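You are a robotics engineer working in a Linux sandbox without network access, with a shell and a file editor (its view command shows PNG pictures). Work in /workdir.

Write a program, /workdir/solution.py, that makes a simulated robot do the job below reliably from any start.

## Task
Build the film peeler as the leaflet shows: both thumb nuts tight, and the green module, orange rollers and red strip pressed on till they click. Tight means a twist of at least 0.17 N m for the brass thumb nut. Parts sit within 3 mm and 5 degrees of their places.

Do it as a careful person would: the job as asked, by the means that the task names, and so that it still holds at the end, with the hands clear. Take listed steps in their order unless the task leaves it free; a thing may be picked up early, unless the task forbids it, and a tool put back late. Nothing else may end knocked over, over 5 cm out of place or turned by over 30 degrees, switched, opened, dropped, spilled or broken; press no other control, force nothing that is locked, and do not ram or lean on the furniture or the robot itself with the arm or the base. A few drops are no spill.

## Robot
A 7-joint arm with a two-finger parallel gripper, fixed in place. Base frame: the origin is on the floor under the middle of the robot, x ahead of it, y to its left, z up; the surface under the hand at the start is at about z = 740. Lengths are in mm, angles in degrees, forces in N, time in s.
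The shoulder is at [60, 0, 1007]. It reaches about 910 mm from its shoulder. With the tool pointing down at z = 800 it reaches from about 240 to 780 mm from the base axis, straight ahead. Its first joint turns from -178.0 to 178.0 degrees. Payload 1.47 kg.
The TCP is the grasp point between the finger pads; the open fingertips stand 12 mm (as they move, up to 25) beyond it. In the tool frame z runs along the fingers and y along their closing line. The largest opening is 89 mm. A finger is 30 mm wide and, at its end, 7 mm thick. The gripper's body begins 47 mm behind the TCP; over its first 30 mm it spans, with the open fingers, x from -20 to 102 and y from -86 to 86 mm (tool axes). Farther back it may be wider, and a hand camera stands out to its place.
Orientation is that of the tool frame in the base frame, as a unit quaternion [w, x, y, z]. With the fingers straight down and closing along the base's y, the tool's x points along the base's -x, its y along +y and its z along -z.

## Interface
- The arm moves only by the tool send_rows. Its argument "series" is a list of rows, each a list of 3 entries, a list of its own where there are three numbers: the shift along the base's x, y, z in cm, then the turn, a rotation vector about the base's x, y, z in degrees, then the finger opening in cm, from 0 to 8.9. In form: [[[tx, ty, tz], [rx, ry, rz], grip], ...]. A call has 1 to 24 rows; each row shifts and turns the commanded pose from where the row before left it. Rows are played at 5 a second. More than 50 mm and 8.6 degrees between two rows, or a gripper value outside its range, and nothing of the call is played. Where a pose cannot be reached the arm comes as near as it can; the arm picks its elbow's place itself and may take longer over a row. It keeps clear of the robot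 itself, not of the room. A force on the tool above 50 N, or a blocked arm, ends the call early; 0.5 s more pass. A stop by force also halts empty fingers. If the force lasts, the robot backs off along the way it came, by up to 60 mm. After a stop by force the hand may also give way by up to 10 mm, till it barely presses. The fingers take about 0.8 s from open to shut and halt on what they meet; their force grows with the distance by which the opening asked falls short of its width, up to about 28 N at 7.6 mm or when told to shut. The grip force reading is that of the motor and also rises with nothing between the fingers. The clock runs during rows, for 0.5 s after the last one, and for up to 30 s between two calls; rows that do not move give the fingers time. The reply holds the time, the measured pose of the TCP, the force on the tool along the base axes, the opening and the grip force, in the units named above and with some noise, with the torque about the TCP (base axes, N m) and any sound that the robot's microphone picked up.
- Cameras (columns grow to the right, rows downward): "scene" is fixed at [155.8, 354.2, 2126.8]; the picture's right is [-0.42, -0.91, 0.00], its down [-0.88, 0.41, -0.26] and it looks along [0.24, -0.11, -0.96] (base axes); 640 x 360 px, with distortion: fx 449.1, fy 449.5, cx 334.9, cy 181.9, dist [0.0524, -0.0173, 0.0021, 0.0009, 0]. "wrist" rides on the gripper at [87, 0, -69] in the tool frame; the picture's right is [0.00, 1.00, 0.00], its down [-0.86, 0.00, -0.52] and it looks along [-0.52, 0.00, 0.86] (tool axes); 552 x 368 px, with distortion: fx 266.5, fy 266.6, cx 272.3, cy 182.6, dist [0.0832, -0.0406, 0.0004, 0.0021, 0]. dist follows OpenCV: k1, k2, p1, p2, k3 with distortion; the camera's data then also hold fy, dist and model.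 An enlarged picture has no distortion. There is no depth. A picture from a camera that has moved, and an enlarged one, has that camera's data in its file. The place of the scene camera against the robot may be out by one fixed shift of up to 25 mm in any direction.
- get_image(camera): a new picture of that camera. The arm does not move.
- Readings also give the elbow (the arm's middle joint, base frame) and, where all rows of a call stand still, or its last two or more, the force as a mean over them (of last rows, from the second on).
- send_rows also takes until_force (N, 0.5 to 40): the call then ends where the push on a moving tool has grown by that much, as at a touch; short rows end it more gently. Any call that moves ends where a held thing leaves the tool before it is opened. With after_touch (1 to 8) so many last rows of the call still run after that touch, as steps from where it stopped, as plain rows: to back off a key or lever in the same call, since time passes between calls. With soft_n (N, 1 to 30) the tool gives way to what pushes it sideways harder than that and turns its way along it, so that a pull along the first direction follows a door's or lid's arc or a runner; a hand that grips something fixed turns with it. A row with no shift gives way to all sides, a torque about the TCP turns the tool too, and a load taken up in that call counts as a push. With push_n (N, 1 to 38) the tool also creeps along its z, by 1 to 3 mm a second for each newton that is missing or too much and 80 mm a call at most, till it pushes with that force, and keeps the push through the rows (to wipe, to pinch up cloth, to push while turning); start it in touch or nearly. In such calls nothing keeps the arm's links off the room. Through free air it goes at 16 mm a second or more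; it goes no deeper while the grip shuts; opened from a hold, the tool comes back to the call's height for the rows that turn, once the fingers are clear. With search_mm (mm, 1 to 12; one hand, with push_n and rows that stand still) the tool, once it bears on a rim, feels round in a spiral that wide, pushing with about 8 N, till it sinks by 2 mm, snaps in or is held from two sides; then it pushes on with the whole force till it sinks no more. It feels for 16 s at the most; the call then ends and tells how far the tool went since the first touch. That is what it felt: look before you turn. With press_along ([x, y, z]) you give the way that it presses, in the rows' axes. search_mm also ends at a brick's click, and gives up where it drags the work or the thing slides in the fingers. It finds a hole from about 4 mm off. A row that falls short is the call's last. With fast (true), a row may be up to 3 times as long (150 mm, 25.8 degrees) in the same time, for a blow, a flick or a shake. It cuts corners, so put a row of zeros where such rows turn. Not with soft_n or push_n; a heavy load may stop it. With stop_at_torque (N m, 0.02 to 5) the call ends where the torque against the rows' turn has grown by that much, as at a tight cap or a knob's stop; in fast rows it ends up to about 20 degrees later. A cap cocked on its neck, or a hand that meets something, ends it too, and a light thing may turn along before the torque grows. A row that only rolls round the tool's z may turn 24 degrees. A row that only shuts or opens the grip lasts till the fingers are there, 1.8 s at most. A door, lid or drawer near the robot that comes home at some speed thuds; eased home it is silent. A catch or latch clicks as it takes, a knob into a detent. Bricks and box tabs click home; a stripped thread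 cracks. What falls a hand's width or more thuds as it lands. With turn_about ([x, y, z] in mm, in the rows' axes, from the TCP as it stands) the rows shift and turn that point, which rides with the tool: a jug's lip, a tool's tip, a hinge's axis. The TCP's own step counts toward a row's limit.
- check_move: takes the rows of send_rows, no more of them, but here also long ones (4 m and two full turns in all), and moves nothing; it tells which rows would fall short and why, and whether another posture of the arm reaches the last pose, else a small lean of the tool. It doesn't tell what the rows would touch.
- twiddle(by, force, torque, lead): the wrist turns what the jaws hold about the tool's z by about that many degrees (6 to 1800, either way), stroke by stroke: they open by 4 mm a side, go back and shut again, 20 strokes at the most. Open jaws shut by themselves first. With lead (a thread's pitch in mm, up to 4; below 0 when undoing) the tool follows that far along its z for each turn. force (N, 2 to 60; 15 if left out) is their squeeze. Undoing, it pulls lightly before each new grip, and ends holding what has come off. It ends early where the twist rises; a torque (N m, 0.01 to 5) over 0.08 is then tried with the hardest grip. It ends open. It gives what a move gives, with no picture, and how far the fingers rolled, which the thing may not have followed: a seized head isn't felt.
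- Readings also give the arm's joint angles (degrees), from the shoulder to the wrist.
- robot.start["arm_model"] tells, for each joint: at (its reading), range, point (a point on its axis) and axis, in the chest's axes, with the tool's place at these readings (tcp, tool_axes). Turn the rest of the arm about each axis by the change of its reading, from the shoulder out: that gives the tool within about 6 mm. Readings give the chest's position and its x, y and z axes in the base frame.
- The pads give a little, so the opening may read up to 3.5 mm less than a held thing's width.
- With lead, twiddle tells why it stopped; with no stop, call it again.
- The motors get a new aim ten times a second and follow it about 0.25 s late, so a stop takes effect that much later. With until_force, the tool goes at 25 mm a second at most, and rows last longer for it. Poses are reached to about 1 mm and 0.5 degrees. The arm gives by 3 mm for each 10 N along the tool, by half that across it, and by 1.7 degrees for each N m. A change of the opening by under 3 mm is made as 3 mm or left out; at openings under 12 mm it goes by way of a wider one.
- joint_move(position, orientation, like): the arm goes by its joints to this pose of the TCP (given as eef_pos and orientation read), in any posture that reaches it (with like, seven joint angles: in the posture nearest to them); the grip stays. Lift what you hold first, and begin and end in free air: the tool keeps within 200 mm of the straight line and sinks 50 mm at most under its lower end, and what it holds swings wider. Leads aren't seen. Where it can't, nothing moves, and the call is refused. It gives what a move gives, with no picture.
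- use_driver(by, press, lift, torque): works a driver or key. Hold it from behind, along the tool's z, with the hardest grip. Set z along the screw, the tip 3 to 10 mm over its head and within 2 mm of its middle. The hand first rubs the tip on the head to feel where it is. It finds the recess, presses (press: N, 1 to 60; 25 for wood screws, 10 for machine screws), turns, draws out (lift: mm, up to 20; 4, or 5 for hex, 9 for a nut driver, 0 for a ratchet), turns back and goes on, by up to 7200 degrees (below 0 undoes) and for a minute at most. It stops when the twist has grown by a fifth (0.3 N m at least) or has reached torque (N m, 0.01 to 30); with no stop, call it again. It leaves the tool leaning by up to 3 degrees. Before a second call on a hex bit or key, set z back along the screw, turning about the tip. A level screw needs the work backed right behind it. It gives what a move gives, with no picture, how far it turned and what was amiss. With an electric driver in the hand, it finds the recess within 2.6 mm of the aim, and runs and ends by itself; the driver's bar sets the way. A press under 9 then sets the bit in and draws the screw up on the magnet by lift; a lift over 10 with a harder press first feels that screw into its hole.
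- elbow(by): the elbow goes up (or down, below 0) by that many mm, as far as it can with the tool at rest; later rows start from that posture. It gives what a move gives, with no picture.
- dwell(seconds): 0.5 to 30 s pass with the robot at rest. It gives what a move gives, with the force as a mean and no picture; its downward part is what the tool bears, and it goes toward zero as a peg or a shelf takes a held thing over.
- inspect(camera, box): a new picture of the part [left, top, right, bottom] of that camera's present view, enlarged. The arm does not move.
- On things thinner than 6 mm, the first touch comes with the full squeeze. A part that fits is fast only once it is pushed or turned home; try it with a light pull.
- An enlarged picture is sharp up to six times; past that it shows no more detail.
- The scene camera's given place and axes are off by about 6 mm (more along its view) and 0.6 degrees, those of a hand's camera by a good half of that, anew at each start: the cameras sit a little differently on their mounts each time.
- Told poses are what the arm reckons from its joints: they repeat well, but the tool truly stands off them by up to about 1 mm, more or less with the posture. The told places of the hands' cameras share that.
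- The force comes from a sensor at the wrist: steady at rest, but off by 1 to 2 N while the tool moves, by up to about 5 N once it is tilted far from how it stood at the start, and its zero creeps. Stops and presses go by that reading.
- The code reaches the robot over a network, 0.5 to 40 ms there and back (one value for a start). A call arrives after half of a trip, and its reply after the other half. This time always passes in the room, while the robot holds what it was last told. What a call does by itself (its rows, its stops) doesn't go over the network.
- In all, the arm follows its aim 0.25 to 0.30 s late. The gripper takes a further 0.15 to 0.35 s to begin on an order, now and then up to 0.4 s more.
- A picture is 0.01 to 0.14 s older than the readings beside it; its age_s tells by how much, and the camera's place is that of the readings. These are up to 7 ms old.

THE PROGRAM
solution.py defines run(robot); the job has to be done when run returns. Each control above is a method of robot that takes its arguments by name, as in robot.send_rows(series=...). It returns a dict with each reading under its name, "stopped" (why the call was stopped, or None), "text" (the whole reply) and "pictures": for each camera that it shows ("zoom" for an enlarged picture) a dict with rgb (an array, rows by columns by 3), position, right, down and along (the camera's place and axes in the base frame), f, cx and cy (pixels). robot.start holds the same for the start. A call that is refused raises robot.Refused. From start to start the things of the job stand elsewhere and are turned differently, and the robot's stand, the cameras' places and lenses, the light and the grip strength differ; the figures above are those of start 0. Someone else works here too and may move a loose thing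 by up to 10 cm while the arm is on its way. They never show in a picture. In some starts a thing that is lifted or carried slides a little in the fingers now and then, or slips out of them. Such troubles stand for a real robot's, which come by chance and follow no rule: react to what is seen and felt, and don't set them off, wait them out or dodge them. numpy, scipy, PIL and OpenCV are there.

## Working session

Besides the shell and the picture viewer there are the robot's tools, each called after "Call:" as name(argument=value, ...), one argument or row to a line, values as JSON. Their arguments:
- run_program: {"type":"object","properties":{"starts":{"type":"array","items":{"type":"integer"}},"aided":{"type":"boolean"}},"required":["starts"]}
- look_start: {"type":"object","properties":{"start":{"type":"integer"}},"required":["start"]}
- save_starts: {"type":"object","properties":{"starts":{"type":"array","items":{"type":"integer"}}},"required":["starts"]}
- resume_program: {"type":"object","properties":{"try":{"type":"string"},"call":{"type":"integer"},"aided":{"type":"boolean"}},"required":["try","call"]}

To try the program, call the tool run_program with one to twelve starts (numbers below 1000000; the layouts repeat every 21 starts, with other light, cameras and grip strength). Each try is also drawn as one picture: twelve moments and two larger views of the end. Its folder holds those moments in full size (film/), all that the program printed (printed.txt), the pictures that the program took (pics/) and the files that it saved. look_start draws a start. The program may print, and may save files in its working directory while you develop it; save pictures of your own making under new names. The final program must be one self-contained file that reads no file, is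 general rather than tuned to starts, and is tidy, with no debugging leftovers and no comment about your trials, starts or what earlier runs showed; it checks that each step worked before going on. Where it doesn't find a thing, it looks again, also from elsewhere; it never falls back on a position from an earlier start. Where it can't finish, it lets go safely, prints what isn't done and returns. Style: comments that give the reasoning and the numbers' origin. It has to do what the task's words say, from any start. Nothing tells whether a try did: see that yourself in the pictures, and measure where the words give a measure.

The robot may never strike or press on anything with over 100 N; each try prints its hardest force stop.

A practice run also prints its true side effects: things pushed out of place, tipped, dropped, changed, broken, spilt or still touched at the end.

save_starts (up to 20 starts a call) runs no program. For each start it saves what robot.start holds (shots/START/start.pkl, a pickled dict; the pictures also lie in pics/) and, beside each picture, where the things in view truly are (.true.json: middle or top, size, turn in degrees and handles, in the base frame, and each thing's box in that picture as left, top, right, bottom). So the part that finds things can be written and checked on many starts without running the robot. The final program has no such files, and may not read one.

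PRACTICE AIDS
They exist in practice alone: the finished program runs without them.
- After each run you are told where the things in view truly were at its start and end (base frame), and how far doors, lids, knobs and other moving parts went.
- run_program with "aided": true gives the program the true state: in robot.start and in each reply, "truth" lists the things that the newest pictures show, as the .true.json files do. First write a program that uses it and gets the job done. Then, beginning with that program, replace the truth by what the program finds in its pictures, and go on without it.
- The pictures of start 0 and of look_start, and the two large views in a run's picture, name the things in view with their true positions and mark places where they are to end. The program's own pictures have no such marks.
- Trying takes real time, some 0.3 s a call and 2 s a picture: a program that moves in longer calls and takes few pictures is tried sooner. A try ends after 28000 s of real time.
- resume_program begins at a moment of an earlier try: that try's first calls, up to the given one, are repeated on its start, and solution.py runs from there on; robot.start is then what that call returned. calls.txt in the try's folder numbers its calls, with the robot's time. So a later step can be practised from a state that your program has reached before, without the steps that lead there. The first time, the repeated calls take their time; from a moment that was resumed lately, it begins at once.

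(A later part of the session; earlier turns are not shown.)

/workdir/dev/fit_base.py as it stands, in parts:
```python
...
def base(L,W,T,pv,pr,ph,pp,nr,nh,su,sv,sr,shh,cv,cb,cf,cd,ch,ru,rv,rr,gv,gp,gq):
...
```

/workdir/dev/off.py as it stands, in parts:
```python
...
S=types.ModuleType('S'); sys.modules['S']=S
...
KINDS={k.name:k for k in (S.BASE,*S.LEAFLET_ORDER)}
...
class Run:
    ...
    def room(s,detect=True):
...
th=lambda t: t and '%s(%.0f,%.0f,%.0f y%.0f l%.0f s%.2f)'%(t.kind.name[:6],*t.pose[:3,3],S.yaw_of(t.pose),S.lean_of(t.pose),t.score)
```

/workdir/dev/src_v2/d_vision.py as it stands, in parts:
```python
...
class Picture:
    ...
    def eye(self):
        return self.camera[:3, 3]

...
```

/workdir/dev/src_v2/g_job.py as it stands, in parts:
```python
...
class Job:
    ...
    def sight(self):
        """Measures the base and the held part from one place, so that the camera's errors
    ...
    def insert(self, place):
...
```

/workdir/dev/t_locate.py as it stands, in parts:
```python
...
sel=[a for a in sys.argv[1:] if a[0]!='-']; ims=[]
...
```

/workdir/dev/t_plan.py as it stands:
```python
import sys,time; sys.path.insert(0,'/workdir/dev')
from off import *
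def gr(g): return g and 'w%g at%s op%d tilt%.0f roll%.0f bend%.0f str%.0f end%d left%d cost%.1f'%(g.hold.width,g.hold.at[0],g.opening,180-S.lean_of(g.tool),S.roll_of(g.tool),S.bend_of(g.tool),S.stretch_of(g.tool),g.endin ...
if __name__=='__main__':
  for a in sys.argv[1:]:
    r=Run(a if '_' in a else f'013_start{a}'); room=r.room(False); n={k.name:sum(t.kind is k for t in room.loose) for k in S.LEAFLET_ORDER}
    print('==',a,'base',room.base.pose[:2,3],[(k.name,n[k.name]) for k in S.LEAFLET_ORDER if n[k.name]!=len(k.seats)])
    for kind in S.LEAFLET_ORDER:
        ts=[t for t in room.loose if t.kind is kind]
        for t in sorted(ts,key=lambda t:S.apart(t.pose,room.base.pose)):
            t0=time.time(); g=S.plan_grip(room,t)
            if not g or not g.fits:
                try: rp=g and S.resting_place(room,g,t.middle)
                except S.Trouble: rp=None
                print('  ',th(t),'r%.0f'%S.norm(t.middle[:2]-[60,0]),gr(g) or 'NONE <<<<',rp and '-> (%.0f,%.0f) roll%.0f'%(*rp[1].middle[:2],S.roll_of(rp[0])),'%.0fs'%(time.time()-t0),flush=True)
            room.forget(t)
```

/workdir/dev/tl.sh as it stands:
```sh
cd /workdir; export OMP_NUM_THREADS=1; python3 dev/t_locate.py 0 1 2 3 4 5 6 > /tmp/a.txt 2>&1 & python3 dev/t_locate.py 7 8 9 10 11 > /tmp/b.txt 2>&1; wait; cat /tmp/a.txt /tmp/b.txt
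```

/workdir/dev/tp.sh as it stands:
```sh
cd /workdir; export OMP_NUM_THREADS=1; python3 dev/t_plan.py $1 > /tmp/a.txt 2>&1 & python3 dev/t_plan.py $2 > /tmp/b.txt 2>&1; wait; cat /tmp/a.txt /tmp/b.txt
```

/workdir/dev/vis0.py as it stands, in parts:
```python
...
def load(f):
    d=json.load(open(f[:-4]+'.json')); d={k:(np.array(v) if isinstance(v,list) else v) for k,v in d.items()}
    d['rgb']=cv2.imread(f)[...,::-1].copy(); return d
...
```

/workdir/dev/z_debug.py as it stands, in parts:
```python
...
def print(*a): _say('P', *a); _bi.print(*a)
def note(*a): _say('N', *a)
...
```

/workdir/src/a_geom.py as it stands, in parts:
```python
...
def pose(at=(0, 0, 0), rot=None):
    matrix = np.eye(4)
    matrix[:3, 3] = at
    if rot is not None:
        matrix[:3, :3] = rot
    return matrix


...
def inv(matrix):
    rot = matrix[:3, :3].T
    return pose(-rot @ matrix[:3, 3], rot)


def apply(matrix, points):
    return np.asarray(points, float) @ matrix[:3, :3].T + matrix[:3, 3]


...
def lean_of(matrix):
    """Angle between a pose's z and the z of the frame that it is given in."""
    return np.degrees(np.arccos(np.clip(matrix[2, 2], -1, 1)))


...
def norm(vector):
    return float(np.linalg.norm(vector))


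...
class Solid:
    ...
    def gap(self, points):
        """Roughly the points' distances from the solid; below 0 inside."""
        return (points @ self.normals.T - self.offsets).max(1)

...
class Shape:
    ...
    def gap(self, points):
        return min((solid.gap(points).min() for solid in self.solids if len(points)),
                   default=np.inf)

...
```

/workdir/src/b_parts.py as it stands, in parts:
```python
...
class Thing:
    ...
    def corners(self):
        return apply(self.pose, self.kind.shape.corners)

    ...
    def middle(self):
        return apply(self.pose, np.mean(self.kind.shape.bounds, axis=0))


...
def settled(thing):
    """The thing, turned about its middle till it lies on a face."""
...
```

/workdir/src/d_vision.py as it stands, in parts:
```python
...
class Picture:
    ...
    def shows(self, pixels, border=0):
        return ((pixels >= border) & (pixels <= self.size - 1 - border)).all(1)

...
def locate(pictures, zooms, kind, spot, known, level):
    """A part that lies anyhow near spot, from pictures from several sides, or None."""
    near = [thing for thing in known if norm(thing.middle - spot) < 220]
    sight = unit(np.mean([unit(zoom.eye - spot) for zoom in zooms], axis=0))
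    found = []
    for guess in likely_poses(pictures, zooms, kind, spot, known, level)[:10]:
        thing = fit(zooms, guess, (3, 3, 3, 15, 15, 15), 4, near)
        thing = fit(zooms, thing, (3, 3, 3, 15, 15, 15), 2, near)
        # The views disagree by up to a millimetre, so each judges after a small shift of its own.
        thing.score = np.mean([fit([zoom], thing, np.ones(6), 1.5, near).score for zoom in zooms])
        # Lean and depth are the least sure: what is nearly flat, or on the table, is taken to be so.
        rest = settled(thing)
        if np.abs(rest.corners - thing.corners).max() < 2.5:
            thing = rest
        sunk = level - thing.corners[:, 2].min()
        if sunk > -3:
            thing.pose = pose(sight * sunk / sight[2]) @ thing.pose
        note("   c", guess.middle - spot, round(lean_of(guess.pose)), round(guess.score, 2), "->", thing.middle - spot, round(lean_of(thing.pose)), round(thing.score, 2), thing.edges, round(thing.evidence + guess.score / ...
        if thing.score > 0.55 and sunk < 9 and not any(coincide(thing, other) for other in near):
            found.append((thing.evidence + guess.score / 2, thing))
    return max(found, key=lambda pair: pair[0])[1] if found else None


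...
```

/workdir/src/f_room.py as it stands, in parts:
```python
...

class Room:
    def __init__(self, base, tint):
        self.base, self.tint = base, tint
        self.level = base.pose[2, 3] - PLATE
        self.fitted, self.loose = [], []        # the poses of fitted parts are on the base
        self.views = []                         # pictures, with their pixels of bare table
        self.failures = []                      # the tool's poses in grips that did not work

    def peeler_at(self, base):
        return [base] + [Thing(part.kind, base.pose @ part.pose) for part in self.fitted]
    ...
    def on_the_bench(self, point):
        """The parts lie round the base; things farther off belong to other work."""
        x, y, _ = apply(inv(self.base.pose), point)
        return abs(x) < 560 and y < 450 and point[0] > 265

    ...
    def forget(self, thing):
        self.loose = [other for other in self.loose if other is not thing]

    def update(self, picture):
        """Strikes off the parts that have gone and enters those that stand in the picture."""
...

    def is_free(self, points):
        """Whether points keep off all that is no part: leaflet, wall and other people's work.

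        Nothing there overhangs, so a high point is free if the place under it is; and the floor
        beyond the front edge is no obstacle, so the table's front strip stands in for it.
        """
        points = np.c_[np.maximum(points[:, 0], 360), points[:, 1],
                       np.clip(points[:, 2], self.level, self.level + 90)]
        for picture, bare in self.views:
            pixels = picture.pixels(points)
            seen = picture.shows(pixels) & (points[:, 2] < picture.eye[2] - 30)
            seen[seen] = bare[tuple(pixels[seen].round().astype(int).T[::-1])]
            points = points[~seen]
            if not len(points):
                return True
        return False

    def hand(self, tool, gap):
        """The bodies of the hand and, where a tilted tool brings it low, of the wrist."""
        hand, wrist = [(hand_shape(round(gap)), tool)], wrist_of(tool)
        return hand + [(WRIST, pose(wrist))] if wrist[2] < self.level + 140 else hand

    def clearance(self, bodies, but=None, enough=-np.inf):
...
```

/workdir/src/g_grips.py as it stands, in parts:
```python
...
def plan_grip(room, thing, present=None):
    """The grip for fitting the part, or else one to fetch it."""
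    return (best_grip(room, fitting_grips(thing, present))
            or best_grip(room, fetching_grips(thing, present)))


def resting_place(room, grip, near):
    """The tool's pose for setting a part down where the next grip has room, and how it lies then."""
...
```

```bash
cd /workdir; python3 - <<'E'
s=open('src/f_room.py').read()
a=s.index("    def is_free(self, points):"); b=s.index("    def hand(self")
s=s[:a]+'''    def is_free(self, points):
        """Whether points keep off all that is no part: leaflet, wall and other people's work."""
        aside = np.abs(apply(inv(self.base.pose), points)[:, 0])
        height = np.maximum(points[:, 2] - self.level, 0)
        # Beside the leaflet nothing on the bench is taller than a reel of 115 mm.
        doubtful = (aside < LEAFLET_REACH) | (aside > BENCH_REACH) | (height < 130)
        # Nothing overhangs, so a point is free if a place under it is. The leaflet even leans
        # back, by 30 degrees, of which 24 are relied on.
        for top, lean in ((90, 0), (0, 0.45 * (aside < LEAFLET_REACH))):
            # The floor is no obstacle; the table's front strip stands in for it.
            under = np.c_[np.maximum(points[:, 0] - lean * height, 360), points[:, 1],
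                          self.level + np.minimum(height, top)]
            for picture, bare in self.views:
                index = np.flatnonzero(doubtful & (under[:, 2] < picture.eye[2] - 30))
                pixels = picture.pixels(under[index])
                seen = picture.shows(pixels)
                doubtful[index[seen]] = ~bare[tuple(pixels[seen].round().astype(int).T[::-1])]
                if not doubtful.any():
                    return True
        return False

'''+s[b:]
s=s.replace("return abs(x) < 560 and y < 450","return abs(x) < BENCH_REACH and y < 450")
s=s.replace('''class Room:
''','''LEAFLET_REACH, BENCH_REACH = 330.0, 560.0       # how far they extend to either side of the base


class Room:
''')
open('src/f_room.py','w').write(s)
E
time sh dev/tp.sh "0 1 2 3 4 5" "6 7 8 9 10 11"
```

```text
== 0 base [546.7 220.7] []
   green (415,304,739 y131 l0 s0.94) r468 w49.6 at0 op60 tilt0 roll1 bend31 str398 end0 left0 cost0.8 -> (400,311) roll69 0s
   servo(720,230,739 y-70 l0 s0.86) r699 w17.9 at0 op28 tilt10 roll1 bend41 str578 end10 left0 cost1.8 -> (700,221) roll0 0s
   servo(712,-43,739 y73 l0 s0.76) r654 w17.9 at0 op28 tilt0 roll-13 bend54 str584 end0 left0 cost1.0 -> (700,-19) roll-69 0s
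   clamp (629,497,739 y106 l0 s0.98) r755 w13.6 at0 op24 tilt30 roll65 bend56 str637 end30 left0 cost6.6 -> (580,431) roll-35 0s
   thumb (684,345,739 y100 l0 s1.00) r713 w24.4 at0 op34 tilt0 roll-4 bend65 str631 end0 left0 cost0.9 -> (640,341) roll0 0s
   thumb (725,461,739 y100 l0 s0.99) r809 w24.4 at0 op34 tilt30 roll6 bend26 str622 end30 left0 cost4.1 -> (610,371) roll35 0s
== 1 base [545.4 220.9] []
   frame(683,522,739 y-178 l0 s0.94) r812 w43.3 at0 op53 tilt40 roll-38 bend30 str627 end40 left0 cost6.0 -> (520,491) roll70 0s
   servo(784,-61,739 y-129 l0 s0.84) r726 w17.9 at0 op28 tilt10 roll-34 bend52 str619 end10 left0 cost2.4 -> (730,-49) roll0 0s
   servo(510,-165,739 y168 l0 s0.83) r480 w17.9 at0 op28 tilt10 roll97 bend31 str399 end-10 left0 cost3.4 -> (520,-109) roll34 1s
   thumb (593,616,739 y49 l0 s0.99) r815 w24.4 at0 op34 tilt30 roll0 bend28 str627 end30 left0 cost4.0 -> (490,521) roll35 0s
== 2 base [547.7 220.4] []
   servo(789,-34,740 y128 l0 s0.88) r730 w17.9 at0 op28 tilt10 roll41 bend55 str625 end10 left0 cost2.5 -> (730,-20) roll35 0s
   clamp (707,496,740 y89 l0 s1.00) r815 w13.6 at0 op33 tilt40 roll32 bend24 str622 end40 left0 cost9.5 -> (520,490) roll-70 0s
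   thumb (589,590,740 y51 l0 s0.99) r792 w24.4 at0 op34 tilt20 roll2 bend44 str636 end20 left0 cost3.2 -> (490,520) roll0 0s
   orange(613,-186,740 y80 l0 s0.84) r584 w13.9 at0 op24 tilt10 roll128 bend33 str474 end-10 left0 cost4.8 -> (580,-170) roll69 3s
== 3 base [598.1 168.2] []
   servo(787,-124,742 y3 l0 s0.76) r738 w31.1 at0 op41 tilt10 roll13 bend52 str624 end10 left0 cost2.0 -> (730,-72) roll0 0s
   clamp (658,456,742 y92 l0 s1.00) r752 w13.6 at0 op24 tilt20 roll54 bend54 str634 end20 left0 cost5.4 -> (610,378) roll0 0s
   thumb (703,491,742 y173 l0 s0.99) r809 w24.4 at0 op34 tilt30 roll1 bend26 str621 end30 left0 cost4.0 -> (610,378) roll35 0s
   thumb (708,550,742 y38 l0 s1.00) r850 w24.4 at0 op34 tilt40 roll-2 bend18 str635 end40 left0 cost5.2 -> (550,468) roll70 0s
== 4 base [597.5 169.6] []
   clamp (773,468,740 y155 l0 s0.98) r853 w13.6 at28 op33 tilt60 roll-40 bend23 str632 end60 left0 cost13.1 -> (640,350) roll-73 0s
   thumb (623,575,740 y129 l0 s0.95) r805 w24.4 at0 op34 tilt30 roll-7 bend26 str618 end30 left0 cost4.1 -> (520,500) roll35 0s
   pinch (777,-188,740 y95 l0 s0.90) r741 w25.8 at0 op36 tilt10 roll5 bend54 str630 end10 left0 cost2.3 -> (700,-160) roll0 0s
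   orange(770,-80,740 y95 l0 s0.88) r714 w20.8 at0 op31 tilt0 roll-4 bend66 str632 end0 left0 cost1.1 -> (730,-70) roll0 0s
   orange(887,-86,740 y121 l0 s0.93) r831 w13.9 at0 op24 tilt30 roll23 bend34 str633 end30 left0 cost6.3 -> (730,-100) roll36 0s
== 5 base [547.6 171.2] []
   servo(641,-148,741 y-159 l0 s0.83) r600 w31.1 at0 op41 tilt0 roll35 bend46 str529 end0 left0 cost1.4 -> (670,-159) roll99 0s
   thumb (657,380,741 y141 l0 s0.96) r707 w24.4 at0 op34 tilt0 roll4 bend65 str631 end0 left0 cost0.9 -> (640,351) roll0 0s
   thumb (765,432,741 y95 l0 s0.94) r827 w24.4 at0 op34 tilt30 roll3 bend32 str638 end30 left0 cost4.7 -> (640,351) roll35 0s
== 6 base [547.3 270.5] []
   green (676,370,740 y44 l0 s0.94) r719 w24.3 at0 op34 tilt0 roll13 bend68 str637 end0 left0 cost1.0 -> (460,421) roll35 1s
   clamp (591,659,740 y89 l0 s0.85) r846 w13.6 at0 op24 tilt60 roll38 bend22 str635 end60 left0 cost9.1 -> (460,541) roll71 0s
   pinch (536,-117,740 y101 l0 s0.87) r490 w15 at0 op25 tilt10 roll53 bend45 str449 end-10 left0 cost3.6 -> (550,-89) roll0 2s
   orange(759,-109,740 y104 l0 s0.89) r707 w20.8 at0 op31 tilt0 roll23 bend68 str637 end0 left0 cost1.4 -> (730,-89) roll99 1s
== 7 base [546.6 170. ] []
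   thumb (701,390,739 y95 l0 s0.97) r751 w24.4 at0 op34 tilt10 roll4 bend56 str636 end10 left0 cost2.0 -> (640,350) roll0 0s
   thumb (726,454,739 y129 l0 s1.00) r806 w24.4 at0 op34 tilt30 roll5 bend26 str619 end30 left0 cost4.1 -> (640,350) roll35 0s
== 8 base [547.  169.7] []
   clamp (536,554,740 y145 l0 s0.84) r731 w13.6 at0 op33 tilt10 roll-64 bend63 str638 end10 left0 cost7.1 -> (520,500) roll0 0s
   thumb (700,500,740 y174 l0 s1.00) r812 w24.4 at0 op34 tilt30 roll1 bend27 str624 end30 left0 cost4.0 -> (610,380) roll35 0s
   pinch (680,389,740 y48 l0 s0.80) r732 w25.8 at0 op36 tilt10 roll1 bend51 str620 end10 left0 cost2.2 -> (640,350) roll0 0s
   orange(523,-223,740 y164 l0 s0.90) r513 w13.9 at0 op24 tilt10 roll98 bend35 str431 end-10 left0 cost4.3 -> (520,-190) roll34 3s
== 9 base [596.  219.8] []
   frame(596,496,739 y105 l0 s0.91) r731 w43.3 at0 op53 tilt10 roll62 bend63 str639 end10 left0 cost3.0 -> (550,460) roll0 1s
   servo(533,-63,739 y82 l0 s0.87) r477 w17.9 at0 op28 tilt0 roll-1 bend32 str407 end0 left0 cost0.8 -> (520,-20) roll35 1s
   clamp (704,430,739 y92 l0 s0.93) r774 w13.6 at0 op24 tilt40 roll58 bend46 str630 end40 left0 cost7.5 -> (610,400) roll-70 0s
   thumb (707,568,739 y42 l0 s1.00) r862 w24.4 at0 op34 tilt50 roll16 bend8 str634 end50 left0 cost7.4 -> (580,430) roll-71 0s
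   orange(792,56,739 y9 l0 s0.90) r734 w20.8 at0 op31 tilt10 roll5 bend51 str623 end10 left0 cost2.3 -> (730,70) roll0 0s
   orange(569,-174,739 y35 l0 s0.92) r538 w13.9 at0 op24 tilt10 roll98 bend37 str456 end-10 left0 cost4.3 -> (580,-140) roll34 3s
== 10 base [ 547.1 -130. ] []
   servo(598,-464,739 y137 l0 s0.75) r710 w31.1 at0 op41 tilt0 roll-2 bend66 str634 end0 left0 cost0.9 -> (580,-430) roll35 0s
   pinch (710,-504,739 y18 l0 s0.84) r823 w15 at0 op25 tilt30 roll-4 bend31 str633 end30 left0 cost4.7 -> (580,-430) roll35 0s
   orange(656,-421,739 y115 l0 s0.87) r730 w20.8 at0 op31 tilt10 roll0 bend50 str618 end10 left0 cost2.2 -> (610,-370) roll0 0s
== 11 base [546.8 -29.7] []
   frame(782,345,740 y-173 l0 s0.95) r800 w43.3 at0 op53 tilt30 roll-19 bend28 str619 end30 left0 cost4.6 -> (670,300) roll-70 0s
   servo(476,-214,740 y78 l0 s0.80) r468 w17.9 at0 op28 tilt0 roll15 bend32 str397 end0 left0 cost1.1 -> (490,-180) roll-35 0s
   servo(566,-424,740 y-14 l0 s0.82) r660 w17.9 at0 op28 tilt20 roll116 bend40 str550 end-20 left0 cost4.8 -> (580,-390) roll99 1s
   orange(838,-285,740 y167 l0 s0.88) r829 w13.9 at0 op24 tilt30 roll7 bend34 str640 end30 left0 cost5.7 -> (700,-210) roll35 0s
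real	0m15.949s
user	0m26.001s
sys	0m0.227s
```

```bash
cd /workdir; cat dev/t_locate.py; time sh dev/tl.sh
```

```text
import sys,time; sys.path.insert(0,'/workdir/dev')
from off import *
S.note=(lambda *a:print(*a)) if '-v' in sys.argv else (lambda *a:None)
sel=[a for a in sys.argv[1:] if a[0]!='-']; ims=[]
for i in range(12):
    if sel and not any(a.split(':')[0]==str(i) for a in sel): continue
    r=Run(f'013_start{i}'); room=S.Room(S.Thing(S.BASE,r.d['base']),r.d['tint']); found=[]
    for k,d in enumerate(r.d['drops']):
        if len(d['calls'])<2 or (sel and str(i) not in sel and f'{i}:{k}' not in sel): continue
        room.loose=[S.Thing(KINDS[n],p) for n,p in d['loose']]+found; kind=KINDS[d['kind']]
        ps=[r.pic(n) for n in d['calls']]; zs=[r.pic(n+1) for n in d['calls']]
        for p in ps: p.sort_colours(room.tint,room.level)
        t0=time.time(); t=S.locate(ps,zs,kind,d['at'],room.peeler+room.loose,room.level); tr=d['truth']
        c=t and (t.corners.min(0)+t.corners.max(0))/2
        print(f'{i}:{k}',kind.name[:6],len(ps),'B' if d['onbase'] else 'T',t and (t.middle-tr['centre'] if tr else t.middle),t and round(S.lean_of(t.pose)),tr and tr['tilt'],t and round(t.score,2),'%.0fs'%(time.time()-t0),'' if t and (not tr or (abs(S.lean_of(t.pose)-tr['tilt'])<5 and S.norm(t.middle-tr['centre'])<4.5)) else '<<<<',flush=True)
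        if t: found.append(t)
        if '-p' in sys.argv:
            for z in zs:
                im=z.rgb[...,::-1].copy()
                if t:
                    for u in S.visible_edges(z,t,room.peeler)[1]: cv2.circle(im,tuple((u*16).astype(int)),20,(255,0,255),-1,cv2.LINE_AA,4)
                cv2.putText(im,f'{i}:{k}',(5,30),0,1,(0,0,255),2); ims.append(cv2.resize(im,(368,245)))
if ims:
    while len(ims)%3: ims.append(ims[0]*0)
    cv2.imwrite('/workdir/pics/s.png',np.vstack([np.hstack(ims[j:j+3]) for j in range(0,len(ims),3)]))
0:0 pinch  3 B [-0.6  0.8 -0.3] 0 0 0.94 4s 
0:1 servo 3 B [ 0.1  0.9 -1.2] 0 0 0.77 6s 
0:2 pinch  3 B [-0.4  0.4 -1.7] 17 17 0.93 4s 
0:3 orange 3 B [-0.2  0.5 -0.6] 111 111 0.76 5s 
1:0 pinch  3 B [ 1.   0.6 -1.5] 0 0 0.78 4s 
2:0 servo 3 T [ 0.5 -0.1 -0.1] 0 0 0.76 5s 
2:1 thumb  3 T [ 0.  -0.5 -0.1] 180 180 0.77 4s 
3:0 pinch  3 T [ 0.1 -1.1  2.2] 0 0 0.91 4s 
3:1 green  3 B [577.  146.3 768.8] 0 None 0.82 5s 
3:2 pinch  2 T [ 0.8 -1.9  2.2] 0 0 0.9 3s 
4:0 servo 3 B [ 0.3 -1.1 -0.7] 90 90 0.75 6s 
4:1 orange 3 B [ 0.6 -0.5 -1.1] 26 26 0.87 4s 
4:2 servo 3 T [-0.1 -0.4  0.3] 0 0 0.74 5s 
4:3 pinch  3 T [ 0.4 -0.2  0.2] 125 122 0.62 5s 
5:0 pinch  3 T [0.4 0.8 1.3] 0 0 0.93 4s 
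5:1 servo 3 B [1.1 0.6 0.8] 90 90 0.77 5s 
5:2 clamp  3 T [-0.5 -0.1  3.9] 3 0 0.98 6s 
5:3 orange 3 T [ 0.4  1.3 -0.1] 90 90 0.83 5s 
5:4 pinch  3 T [0.3 1.3 0.2] 0 0 0.94 4s 
6:0 thumb  3 B [ 0.2 -0.2 -0.2] 180 180 0.75 4s 
6:1 orange 3 B [ 0.2  0.1 -0.2] 0 0 0.82 4s 
6:2 orange 3 T [ 0.2  1.2 -0.7] 90 90 0.69 5s 
6:4 pinch  3 T [0.3 0.4 0.4] 0 0 0.93 4s 
7:0 red st 3 B [535.4 204.3 758.6] 180 None 0.91 5s 
7:1 orange 3 B [-0.9  0.5 -1.8] 90 90 0.84 5s 
7:2 clamp  3 T [-1.2 -1.9 -0.7] 179 0 0.87 6s <<<<
8:0 orange 3 T [ 0.7 -0.7 -0.7] 90 90 0.82 5s 
8:1 pinch  3 B [ 0.5 -0.2 -0.8] 0 0 0.9 4s 
9:0 servo 3 T [-0.9 -0.4 -1.4] 0 0 0.75 5s 
9:1 orange 3 T [-0.9 -1.2 -0.9] 0 0 0.86 5s 
9:2 thumb  3 T [-0.8 -0.5 -1.8] 31 31 0.91 5s 
9:3 pinch  3 T [-0.7 -0.8 -2.1] 26 26 0.95 4s 
9:4 pinch  3 T [-0.6 -0.5 -0.9] 0 0 0.93 4s 
9:5 servo 3 B [ -0.4   0.6 -10.5] 180 0 0.87 6s <<<<
10:0 thumb  3 T [ 0.2 -0.3 -0.7] 0 0 0.78 4s 
10:1 orange 3 T [-0.8  0.  -0.2] 0 0 0.87 4s 
10:2 pinch  3 T [ 0.1 -0.3 -0.2] 0 0 0.9 4s 
10:3 red st 3 T [531.7 207.  744.3] 0 None 0.98 6s 
10:4 clamp  3 T [-0.2 -1.5 -2.8] 173 8 0.9 6s <<<<
10:5 servo 3 B [ 0.1 -0.7 -1.1] 90 90 0.67 6s 
11:0 servo 3 B [ 0.1  0.7 -1.6] 90 90 0.83 5s 
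11:1 thumb  3 B [-0.1  0.4 -0.3] 0 0 0.89 4s 
11:2 orange 3 T [-0.4 -0.5  0.2] 0 0 0.88 4s 
11:4 clamp  3 B [-0.4  0.7 -0.8] 0 180 0.89 6s <<<<
11:5 servo 3 B [-0.5  0.5 -0.9] 90 90 0.83 6s 
real	1m52.658s
user	3m32.856s
sys	0m1.173s
```

```bash
cd /workdir; python3 dev/t_locate.py 9:5 5:2 10:4 -v -p
```

```text
   c [ 6.  -1.5 -0.4] 0 1.66 -> [ 4.7 -3.5  2.4] 3 0.98 731 3.78
   c [ 5.4 -2.6  0.3] 180 1.65 -> [ 4.7 -3.5  2.4] 177 0.97 731 3.77
   c [ 0.3 -8.9  2.1] 0 1.57 -> [ 3.7 -5.1 -0.6] 0 0.91 765 3.69
   c [-0.3 -9.8  2. ] 180 1.55 -> [ 3.6 -5.2  0.2] 178 0.91 765 3.68
   c [8.  1.1 7.1] 0 1.52 -> [ 3.8 -4.9 -0.6] 0 0.91 765 3.66
   c [8.5 1.9 7.6] 180 1.51 -> [ 3.7 -5.   0.6] 178 0.91 765 3.65
   c [ 1.7 -6.  10.9] 180 1.47 -> [ 7.  -0.7 -0. ] 178 0.92 765 3.65
   c [ 2.  -6.3 10.5] 0 1.47 -> [ 7.1 -0.6 -0.6] 0 0.93 765 3.65
   c [11.9  6.5 -1. ] 0 1.43 -> [11.5  5.2 -0.6] 0 0.86 771 3.58
   c [ -7.5 -18.9   4.1] 0 1.4 -> [ -8.3 -20.8  -0.6] 0 0.82 713 3.5
5:2 clamp  3 T [-0.5 -0.1  3.9] 3 0 0.98 5s 
   c [ -3.4  -0.4 -10.8] 180 1.56 -> [ -3.6  -0.1 -10.6] 180 0.87 380 3.44
   c [-3.7 -0.3 -0.3] 0 1.56 -> [-3.7 -0.4 -0.4] 0 0.76 501 3.4
   c [ -3.6  -0.2 -10.9] 180 1.52 -> [ -3.6  -0.1 -10.6] 180 0.87 380 3.41
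   c [-3.8 -0.4  0.1] 0 1.44 -> [-3.7 -0.4 -0.4] 0 0.57 498 3.16
   c [-2.8  6.5 -7.5] 147 1.32 -> [-2.9  6.3 -7.7] 150 0.54 419 3.01
   c [-0.6  0.1  0.7] 52 1.28 -> [0.2 0.1 0.3] 47 0.48 532 3.01
   c [-7.9  0.7 -6.2] 112 1.28 -> [-7.3  0.5 -6.4] 114 0.5 361 2.91
   c [-3.3  0.1 -7.9] 95 1.27 -> [-2.7 -0.1 -9.1] 90 0.53 383 2.95
   c [-4.3 -0.9 -1.4] 180 1.27 -> [-3.3 -0.3 -4.3] 180 0.58 395 3.01
   c [-2.9 -0.3 -8.8] 90 1.26 -> [-2.9 -0.  -9.3] 90 0.53 350 2.92
9:5 servo 3 B [ -0.4   0.6 -10.5] 180 0 0.87 6s <<<<
   c [-0.6 -4.6 -1.7] 174 1.69 -> [ 0.1 -3.3  1.3] 173 0.9 744 3.73
   c [-2.2 -6.3  0.5] 0 1.64 -> [ 0.1 -3.3  1.4] 7 0.9 744 3.7
   c [ 1.4 -2.6 -7.6] 0 1.64 -> [ 1.2 -1.9  2.4] 8 0.89 752 3.69
   c [ -4.  -10.  -10.5] 180 1.61 -> [-0.8 -4.2  5.9] 170 0.87 754 3.67
   c [ -6.6 -12.4  -1.5] 180 1.58 -> [-3.3 -7.7  0.8] 173 0.86 731 3.63
   c [ 6.6  4.4 -9.2] 180 1.58 -> [6.2 4.7 4.1] 171 0.82 760 3.6
   c [ -8.6 -15.1  -9. ] 0 1.56 -> [ -5.2 -10.    2.9] 8 0.83 721 3.59
   c [-0.4 -3.2  7.4] 180 1.56 -> [ 0.2 -3.3  1.5] 173 0.91 744 3.67
   c [  2.8  -1.8 -13.9] 180 1.5 -> [3.3 1.1 6. ] 170 0.85 762 3.59
   c [4.  1.4 4.1] 0 1.5 -> [4.4 2.1 0.9] 7 0.84 756 3.57
10:4 clamp  3 T [-0.2 -1.5 -2.8] 173 8 0.9 5s <<<<
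```

View /workdir/pics/s.png

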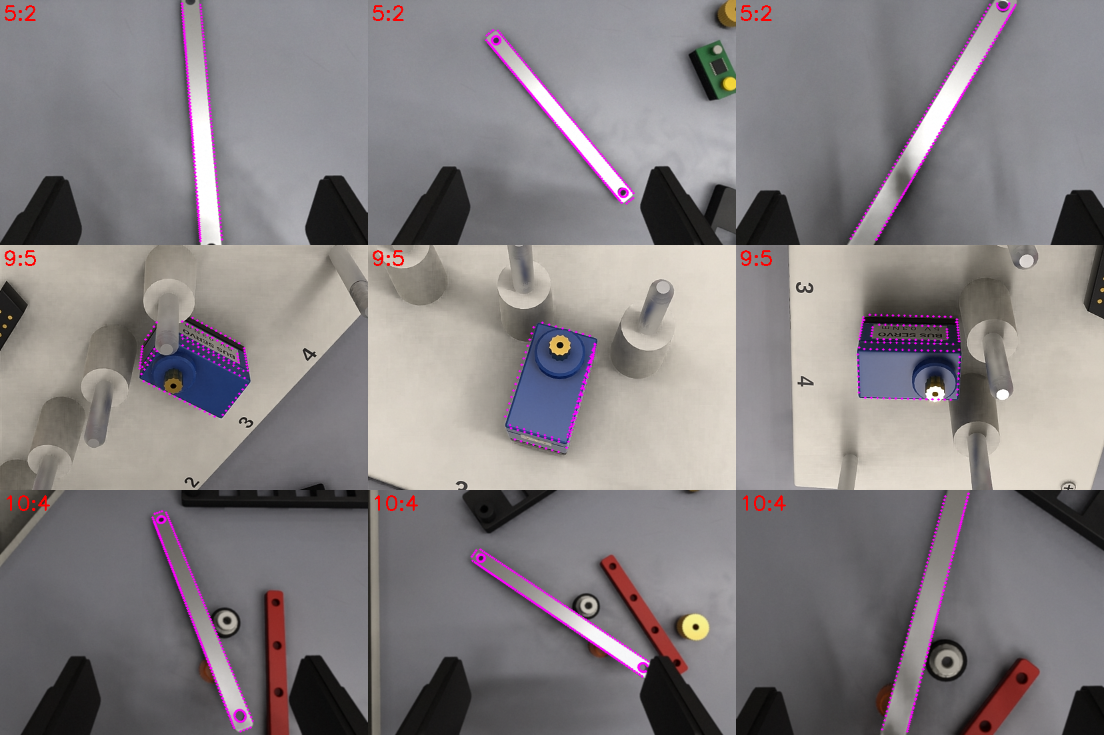

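```bash
cd /workdir; python3 - <<'E'
s=open('src/d_vision.py').read()
a=s.index("        # Lean and depth are the least sure")
s=s[:a]+'''        # Lean and depth are the least sure, so a part that nearly lies on a face, or on the
        # table, is taken to do so; and that is likelier than that it leans on something.
        rest = settled(thing)
        lies_flat = np.ptp(thing.corners[:, 2]) < np.ptp(rest.corners[:, 2]) + 3.5
        thing = rest if lies_flat else thing
        sunk = level - thing.corners[:, 2].min()
        if sunk > -3:
            thing.pose = pose(sight * sunk / sight[2]) @ thing.pose
        note("   c", guess.middle - spot, round(lean_of(guess.pose)), round(guess.score, 2), "->", thing.middle - spot, round(lean_of(thing.pose)), round(thing.score, 2), thing.edges, round(thing.evidence + guess.score / 2, 2))
        if thing.score > 0.55 and sunk < 9 and not any(coincide(thing, other) for other in near):
            found.append((thing.evidence + guess.score / 2 + 0.12 * lies_flat, thing))
    return max(found, key=lambda pair: pair[0])[1] if found else None


def coincide(thing, other):
    """Whether a reading is that of a known thing, or reaches into one by more than its error."""
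    points = apply(inv(other.pose), np.vstack([thing.corners, thing.middle]))
    return (other.kind is thing.kind and norm(other.middle - thing.middle) < 8
            or other.kind.shape.gap(points) < -4)
'''
open('src/d_vision.py','w').write(s)
s=open('dev/t_locate.py').read()
s=s.replace("        if t: found.append(t)\n","""        if t: found.append(t)
        if t: FOUND[f'{i}:{k}']=(t.kind.name,t.pose)
""").replace("ims=[]\n","ims=[]; FOUND={}\n",1)
s+="pickle.dump(FOUND,open(f'/tmp/found_{sel[0]}.pkl','wb'))\n"
open('dev/t_locate.py','w').write(s)
E
sh dev/tl.sh | awk '/<<<</ || /None/ || /clamp/'
cat > dev/t_stray.py <<'E'
import sys,time; sys.path.insert(0,'/workdir/dev')
from off import *
from t_plan import gr
F={}
for f in ('/tmp/found_0.pkl','/tmp/found_7.pkl'): F.update(pickle.load(open(f,'rb')))
for a in sys.argv[1:]:
    r=Run(f'013_start{a}'); room=r.room(False); found=[]
    for k,d in enumerate(r.d['drops']):
        if f'{a}:{k}' not in F: continue
        n,p=F[f'{a}:{k}']; t=S.Thing(KINDS[n],p); room.loose=[S.Thing(KINDS[n],p) for n,p in d['loose']]+[t]
        for step in range(5):
            t0=time.time(); g=S.plan_grip(room,t)
            if g and g.fits:
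                if step!=1: print(f'{a}:{k}',step,th(t),'fits')
                break
            try: rp=g and S.resting_place(room,g,t.middle)
            except S.Trouble: rp=None
            print(f'{a}:{k}',step,th(t),gr(g) or 'NONE <<<<',rp and '-> '+th(rp[1]),'%.0fs'%(time.time()-t0),flush=True)
            if not rp: break
            room.forget(t); t=rp[1]; room.loose.append(t)
E
export OMP_NUM_THREADS=1; python3 dev/t_stray.py 0 1 2 3 4 5 6 > /tmp/a.txt 2>&1 & python3 dev/t_stray.py 7 8 9 10 11 > /tmp/b.txt 2>&1; wait; cat /tmp/a.txt /tmp/b.txt
```

```text
0:3 orange 3 B [-0.2  0.5 -0.5] 90 111 0.76 5s <<<<
3:1 green  3 B [577.  146.3 768.8] 0 None 0.82 5s 
4:3 pinch  3 T [ 0.4 -0.1  0.8] 90 122 0.62 5s <<<<
5:2 clamp  3 T [-1.4 -1.7  0.8] 0 0 0.91 6s 
7:0 red st 3 B [535.4 204.3 758.6] 180 None 0.91 5s 
7:2 clamp  3 T [-1.2 -1.7 -0.8] 0 0 0.87 5s 
9:2 thumb  3 T None None 31 None 5s <<<<
10:3 red st 3 T [532.3 208.5 744.3] 180 None 0.92 5s 
10:4 clamp  3 T [-0.2 -1.5 -2.8] 173 8 0.9 6s <<<<
11:4 clamp  3 B [-0.4  0.7 -0.8] 0 180 0.89 6s <<<<
0:0 0 pinch (634,146,739 y-120 l0 s1.00) fits
0:1 0 servo(519,159,755 y-90 l0 s1.00) w17.9 at0 op28 tilt0 roll-19 bend36 str417 end0 left0 cost2.0 -> servo(460,101,739 y-176 l0 s1.00) 2s
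0:2 0 pinch (573,220,758 y-154 l17 s1.00) w15 at0 op25 tilt0 roll-24 bend44 str491 end-20 left0 cost3.3 -> pinch (460,221,739 y-24 l0 s1.00) 2s
0:3 0 orange(438,278,750 y122 l90 s1.00) w13.9 at0 op24 tilt0 roll-4 bend34 str421 end60 left0 cost4.8 -> orange(460,311,739 y49 l0 s1.00) 1s
1:0 0 pinch (539,261,754 y-91 l0 s1.00) w25.8 at0 op36 tilt0 roll40 bend41 str477 end0 left0 cost2.3 -> pinch (640,251,739 y-137 l0 s1.00) 5s
2:0 0 servo(514,493,740 y-69 l0 s1.00) fits
2:1 0 thumb (459,488,754 y9 l180 s1.00) w24.4 at0 op34 tilt0 roll4 bend51 str565 end60 left1 cost20.5 -> thumb (465,485,752 y41 l90 s1.00) 0s
2:1 1 thumb (465,485,752 y41 l90 s1.00) w24.4 at0 op34 tilt10 roll79 bend54 str570 end60 left0 cost5.8 -> thumb (460,490,740 y-14 l0 s1.00) 0s
2:1 2 thumb (460,490,740 y-14 l0 s1.00) fits
3:0 0 pinch (510,-129,742 y133 l0 s1.00) fits
3:1 0 green (577,146,759 y-94 l0 s1.00) fits
3:2 0 pinch (573,-217,742 y105 l0 s1.00) w15 at0 op25 tilt10 roll67 bend49 str505 end-10 left0 cost3.8 -> pinch (580,-192,742 y74 l0 s1.00) 3s
4:0 0 servo(618,210,771 y-94 l90 s1.00) w17.9 at0 op28 tilt0 roll-24 bend50 str543 end60 left0 cost5.8 -> servo(700,200,740 y-3 l0 s1.00) 0s
4:1 0 orange(633,150,759 y119 l26 s1.00) w13.9 at0 op24 tilt18 roll-0 bend49 str526 end-20 left0 cost3.6 -> orange(700,200,740 y-166 l0 s1.00) 1s
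4:2 0 servo(513,-42,740 y-94 l0 s1.00) fits
4:3 0 pinch (527,-15,753 y-67 l90 s1.00) w25.8 at0 op36 tilt10 roll24 bend47 str450 end60 left0 cost4.9 -> pinch (550,-40,740 y-87 l0 s1.00) 1s
5:0 0 pinch (510,-48,741 y-133 l0 s1.00) fits
5:1 0 servo(646,145,750 y166 l90 s1.00) w31.1 at0 op41 tilt10 roll-18 bend65 str586 end60 left0 cost5.9 -> servo(610,21,741 y-108 l0 s1.00) 0s
5:2 0 clamp (520,513,741 y53 l0 s1.00) fits
5:3 0 orange(478,501,751 y22 l90 s1.00) w13.9 at0 op24 tilt0 roll60 bend55 str590 end60 left0 cost5.7 -> orange(460,501,741 y0 l0 s1.00) 0s
5:4 0 pinch (505,491,748 y147 l0 s1.00) fits
6:0 0 thumb (502,332,770 y40 l180 s1.00) w24.4 at0 op34 tilt0 roll13 bend42 str483 end60 left1 cost20.6 -> thumb (425,335,752 y-128 l90 s1.00) 1s
6:0 1 thumb (425,335,752 y-128 l90 s1.00) w24.4 at0 op34 tilt0 roll-79 bend34 str422 end60 left0 cost6.1 -> thumb (430,331,740 y162 l0 s1.00) 0s
6:0 2 thumb (430,331,740 y162 l0 s1.00) fits
6:1 0 orange(527,233,755 y146 l0 s1.00) fits
6:2 0 orange(498,-55,750 y-141 l90 s1.00) w20.8 at0 op31 tilt10 roll134 bend18 str322 end60 left0 cost7.0 -> orange(520,-59,740 y28 l0 s1.00) 0s
6:4 0 pinch (633,23,740 y144 l0 s1.00) fits
7:0 0 red st(535,204,764 y89 l180 s1.00) NONE <<<< None 0s
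7:1 0 orange(425,139,749 y168 l90 s1.00) w21 at0 op31 tilt0 roll-33 bend26 str329 end0 left1 cost16.6 -> orange(440,234,749 y-68 l90 s1.00) 1s
7:1 1 orange(440,234,749 y-68 l90 s1.00) w20.8 at0 op31 tilt20 roll-10 bend-4 str279 end-30 left0 cost9.0 -> orange(430,260,739 y-90 l0 s1.00) 0s
7:1 2 orange(430,260,739 y-90 l0 s1.00) fits
7:2 0 clamp (545,505,739 y22 l0 s1.00) fits
8:0 0 orange(498,459,750 y90 l90 s1.00) w20.8 at0 op31 tilt10 roll133 bend37 str517 end60 left0 cost6.9 -> orange(490,440,740 y12 l0 s1.00) 0s
8:1 0 pinch (533,104,755 y138 l0 s1.00) fits
9:0 0 servo(531,457,739 y-61 l0 s1.00) fits
9:1 0 orange(484,454,739 y-90 l0 s1.00) fits
9:3 0 pinch (497,458,753 y26 l26 s1.00) w15 at0 op25 tilt0 roll-80 bend53 str560 end30 left0 cost3.5 -> pinch (490,430,739 y174 l0 s1.00) 1s
9:4 0 pinch (481,507,739 y-26 l0 s1.00) fits
9:5 0 servo(578,185,756 y-87 l0 s1.00) w17.9 at0 op28 tilt0 roll-17 bend41 str466 end0 left0 cost1.9 -> servo(490,160,739 y-70 l0 s1.00) 1s
10:0 0 thumb (516,164,739 y-8 l0 s1.00) fits
10:1 0 orange(503,253,739 y163 l0 s1.00) fits
10:2 0 pinch (542,264,739 y-159 l0 s1.00) fits
10:3 0 red st(532,209,749 y-151 l180 s1.00) w13.9 at0 op24 tilt0 roll5 bend37 str453 end0 left2 cost32.6 -> red st(520,200,749 y-106 l180 s1.00) 2s
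10:3 1 red st(520,200,749 y-106 l180 s1.00) w13.9 at0 op24 tilt0 roll49 bend35 str434 end0 left2 cost33.3 -> red st(520,200,749 y-106 l180 s1.00) 3s
10:3 2 red st(520,200,749 y-106 l180 s1.00) w13.9 at0 op24 tilt0 roll49 bend35 str434 end0 left2 cost33.3 -> red st(520,200,749 y-106 l180 s1.00) 2s
10:3 3 red st(520,200,749 y-106 l180 s1.00) w13.9 at0 op24 tilt0 roll49 bend35 str434 end0 left2 cost33.3 -> red st(520,200,749 y-106 l180 s1.00) 3s
10:3 4 red st(520,200,749 y-106 l180 s1.00) w13.9 at0 op24 tilt0 roll49 bend35 str434 end0 left2 cost33.3 -> red st(520,200,749 y-106 l180 s1.00) 3s
10:4 0 clamp (542,293,759 y-128 l173 s1.00) w13.6 at0 op24 tilt3 roll20 bend40 str489 end0 left0 cost2.3 -> clamp (550,260,739 y138 l0 s1.00) 0s
10:5 0 servo(622,-5,755 y4 l90 s1.00) w17.9 at0 op28 tilt30 roll-85 bend51 str513 end30 left0 cost10.7 -> servo(610,20,739 y22 l0 s1.00) 0s
11:0 0 servo(571,69,763 y57 l90 s1.00) w31.1 at0 op41 tilt10 roll-21 bend54 str497 end60 left0 cost6.1 -> servo(580,120,740 y-57 l0 s1.00) 0s
11:1 0 thumb (635,-79,740 y-35 l0 s1.00) fits
11:2 0 orange(628,354,740 y-97 l0 s1.00) fits
11:4 0 clamp (529,-24,755 y-89 l0 s1.00) NONE <<<< None 4s
11:5 0 servo(558,-102,771 y-160 l90 s1.00) w17.9 at0 op28 tilt10 roll-56 bend49 str474 end60 left0 cost6.1 -> servo(640,-120,740 y-32 l0 s1.00) 0s
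```

```bash
cd /workdir; python3 - <<'E'
s=open('src/d_vision.py').read()
a=s.index("        lies_flat = np.ptp")
s=s[:a]+'''        lies_flat = np.abs(np.sort(rest.corners[:, 2]) - np.sort(thing.corners[:, 2])).max() < 2.5
        thing = rest if lies_flat else thing
        sunk = level - thing.corners[:, 2].min()
        if sunk > -3:
            thing.pose = pose(sight * sunk / sight[2]) @ thing.pose
        pierces = any(other.kind.shape.gap(apply(inv(other.pose), thing.corners)) < -4
                      for other in near)
        note("   c", guess.middle - spot, round(lean_of(guess.pose)), round(guess.score, 2), "->", thing.middle - spot, round(lean_of(thing.pose)), round(thing.score, 2), thing.edges, round(thing.evidence + guess.score / 2, 2), lies_flat, pierces)
        if thing.score > 0.55 and sunk < 9 and not any(coincide(thing, other) for other in near):
            found.append((thing.evidence + guess.score / 2 + 0.12 * lies_flat - 0.2 * pierces, thing))
    return max(found, key=lambda pair: pair[0])[1] if found else None


def coincide(thing, other):
    """Whether a reading is that of a known thing, or lies in one (a 3 mm pin may run through it)."""
    return (other.kind is thing.kind and norm(other.middle - thing.middle) < 8
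            or other.kind.shape.gap(apply(inv(other.pose), thing.middle[None])) < -3.2)
'''
open('src/d_vision.py','w').write(s)
E
python3 dev/t_locate.py 10:3 7:0 9:2 -v -p
```

```text
   c [-4.8 -5.   2.8] 180 1.66 -> [-4.4 -5.   2.5] 180 0.91 432 3.56 True False
   c [-4.8 -4.9  2.9] 1 1.64 -> [-3.9 -4.8  3.6] 0 0.79 421 3.42 True False
   c [-4.7  3.8  3.4] 0 1.52 -> [-3.8  2.7  3.6] 0 0.73 422 3.3 True False
   c [ -5.  -14.8   1.8] 0 1.5 -> [ -4.  -12.9   3.6] 0 0.73 420 3.29 True False
   c [-3.  -0.9 -4.8] 0 1.47 -> [-0.4 -0.7 -5.5] 26 0.89 137 3.1 False True
   c [-6.  -4.9  1.6] 90 1.45 -> [-6.6 -4.7  0.8] 90 0.62 369 3.12 True True
   c [ -5.  -24.2   2.4] 0 1.44 -> [ -4.1 -24.2   3.6] 0 0.69 412 3.22 True False
   c [-2.3 -8.8 -8.7] 0 1.43 -> [-2.3 -8.8 -8.7] 0 0.0 1 0.71 True False
   c [-6.1 -5.1  2.4] 90 1.42 -> [-6.1 -4.1  1.2] 90 0.56 325 3.0 True False
   c [-3.1  8.5 -3.3] 0 1.4 -> [-3.3  7.9 -2.7] 0 0.69 291 3.09 True True
7:0 red st 3 B [535.4 204.3 758.6] 180 None 0.91 5s 
   c [ 4.8 -1.6 -4.9] 33 1.71 -> [ 5.  -1.9 -5.2] 31 0.79 180 3.2 False False
   c [ 8.4 -2.  -6.3] 0 1.46 -> [ 5.  -1.9 -5.2] 31 0.82 181 3.1 False False
   c [ 7.5 -2.1 -1.2] 147 1.43 -> [ 7.7 -2.  -2.6] 149 0.41 253 2.79 False False
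   c [ 6.1  0.1 -5.7] 34 1.39 -> [ 6.2 -0.4 -5. ] 35 0.38 184 2.64 False False
   c [ 7.6 -2.5 -5.5] 35 1.38 -> [ 7.3 -2.5 -5.4] 26 0.34 171 2.57 False False
   c [ 6.4 -3.2 -5.6] 31 1.37 -> [ 6.6 -2.9 -5.8] 21 0.34 171 2.56 False False
   c [ 7.2 -0.6 -7. ] 32 1.34 -> [ 6.5 -0.8 -6.1] 17 0.39 162 2.59 False False
   c [ 6.7 -0.1 -0.9] 150 1.31 -> [ 6.6  0.2 -2.5] 147 0.24 252 2.56 False False
   c [ 9.9 -1.9 -2.1] 112 1.31 -> [10.2 -1.5 -2.8] 90 0.3 225 2.58 True False
   c [ 5.7 -2.5 -0.1] 160 1.3 -> [ 5.8 -2.3 -0.4] 161 0.25 244 2.55 False False
9:2 thumb  3 T [-0.9 -0.5 -1.8] 31 31 0.79 5s 
   c [ 32.4 -29.2  28.3] 102 1.58 -> [ 22.1 -35.6  39.8] 104 0.39 465 3.02 False False
   c [ 33.3 -39.1 -10.2] 90 1.51 -> [ 33.1 -41.1 -11. ] 90 0.74 451 3.32 True False
   c [ 36.  -37.6 -10.6] 90 1.49 -> [ 33.1 -41.  -11. ] 90 0.6 571 3.25 True False
   c [ 12.8 -36.8  39.3] 80 1.46 -> [ 16.2 -36.   41.5] 76 0.44 466 3.01 False False
   c [ 35.4 -34.8   2.2] 90 1.41 -> [ 35.1 -35.5   4.7] 90 0.63 415 3.14 True False
   c [ 32.4 -37.1   1.8] 180 1.39 -> [ 33.6 -41.8 -13. ] 180 0.92 566 3.52 True False
   c [  7.  -43.8  31.3] 109 1.39 -> [ 10.3 -44.6  42. ] 106 0.58 498 3.14 False False
   c [ 21.6 -39.   15.2] 94 1.37 -> [ 22.1 -37.9  18.9] 90 0.59 443 3.11 True False
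   c [ 27.7 -33.5  27.6] 133 1.36 -> [ 27.2 -38.1  31.6] 135 0.46 547 3.03 False False
   c [ 24.4 -37.6  12.7] 0 1.35 -> [ 29.6 -41.5  -8.8] 0 0.69 435 3.19 True False
10:3 red st 3 T [532.2 208.5 744.3] 180 None 0.92 5s 
```

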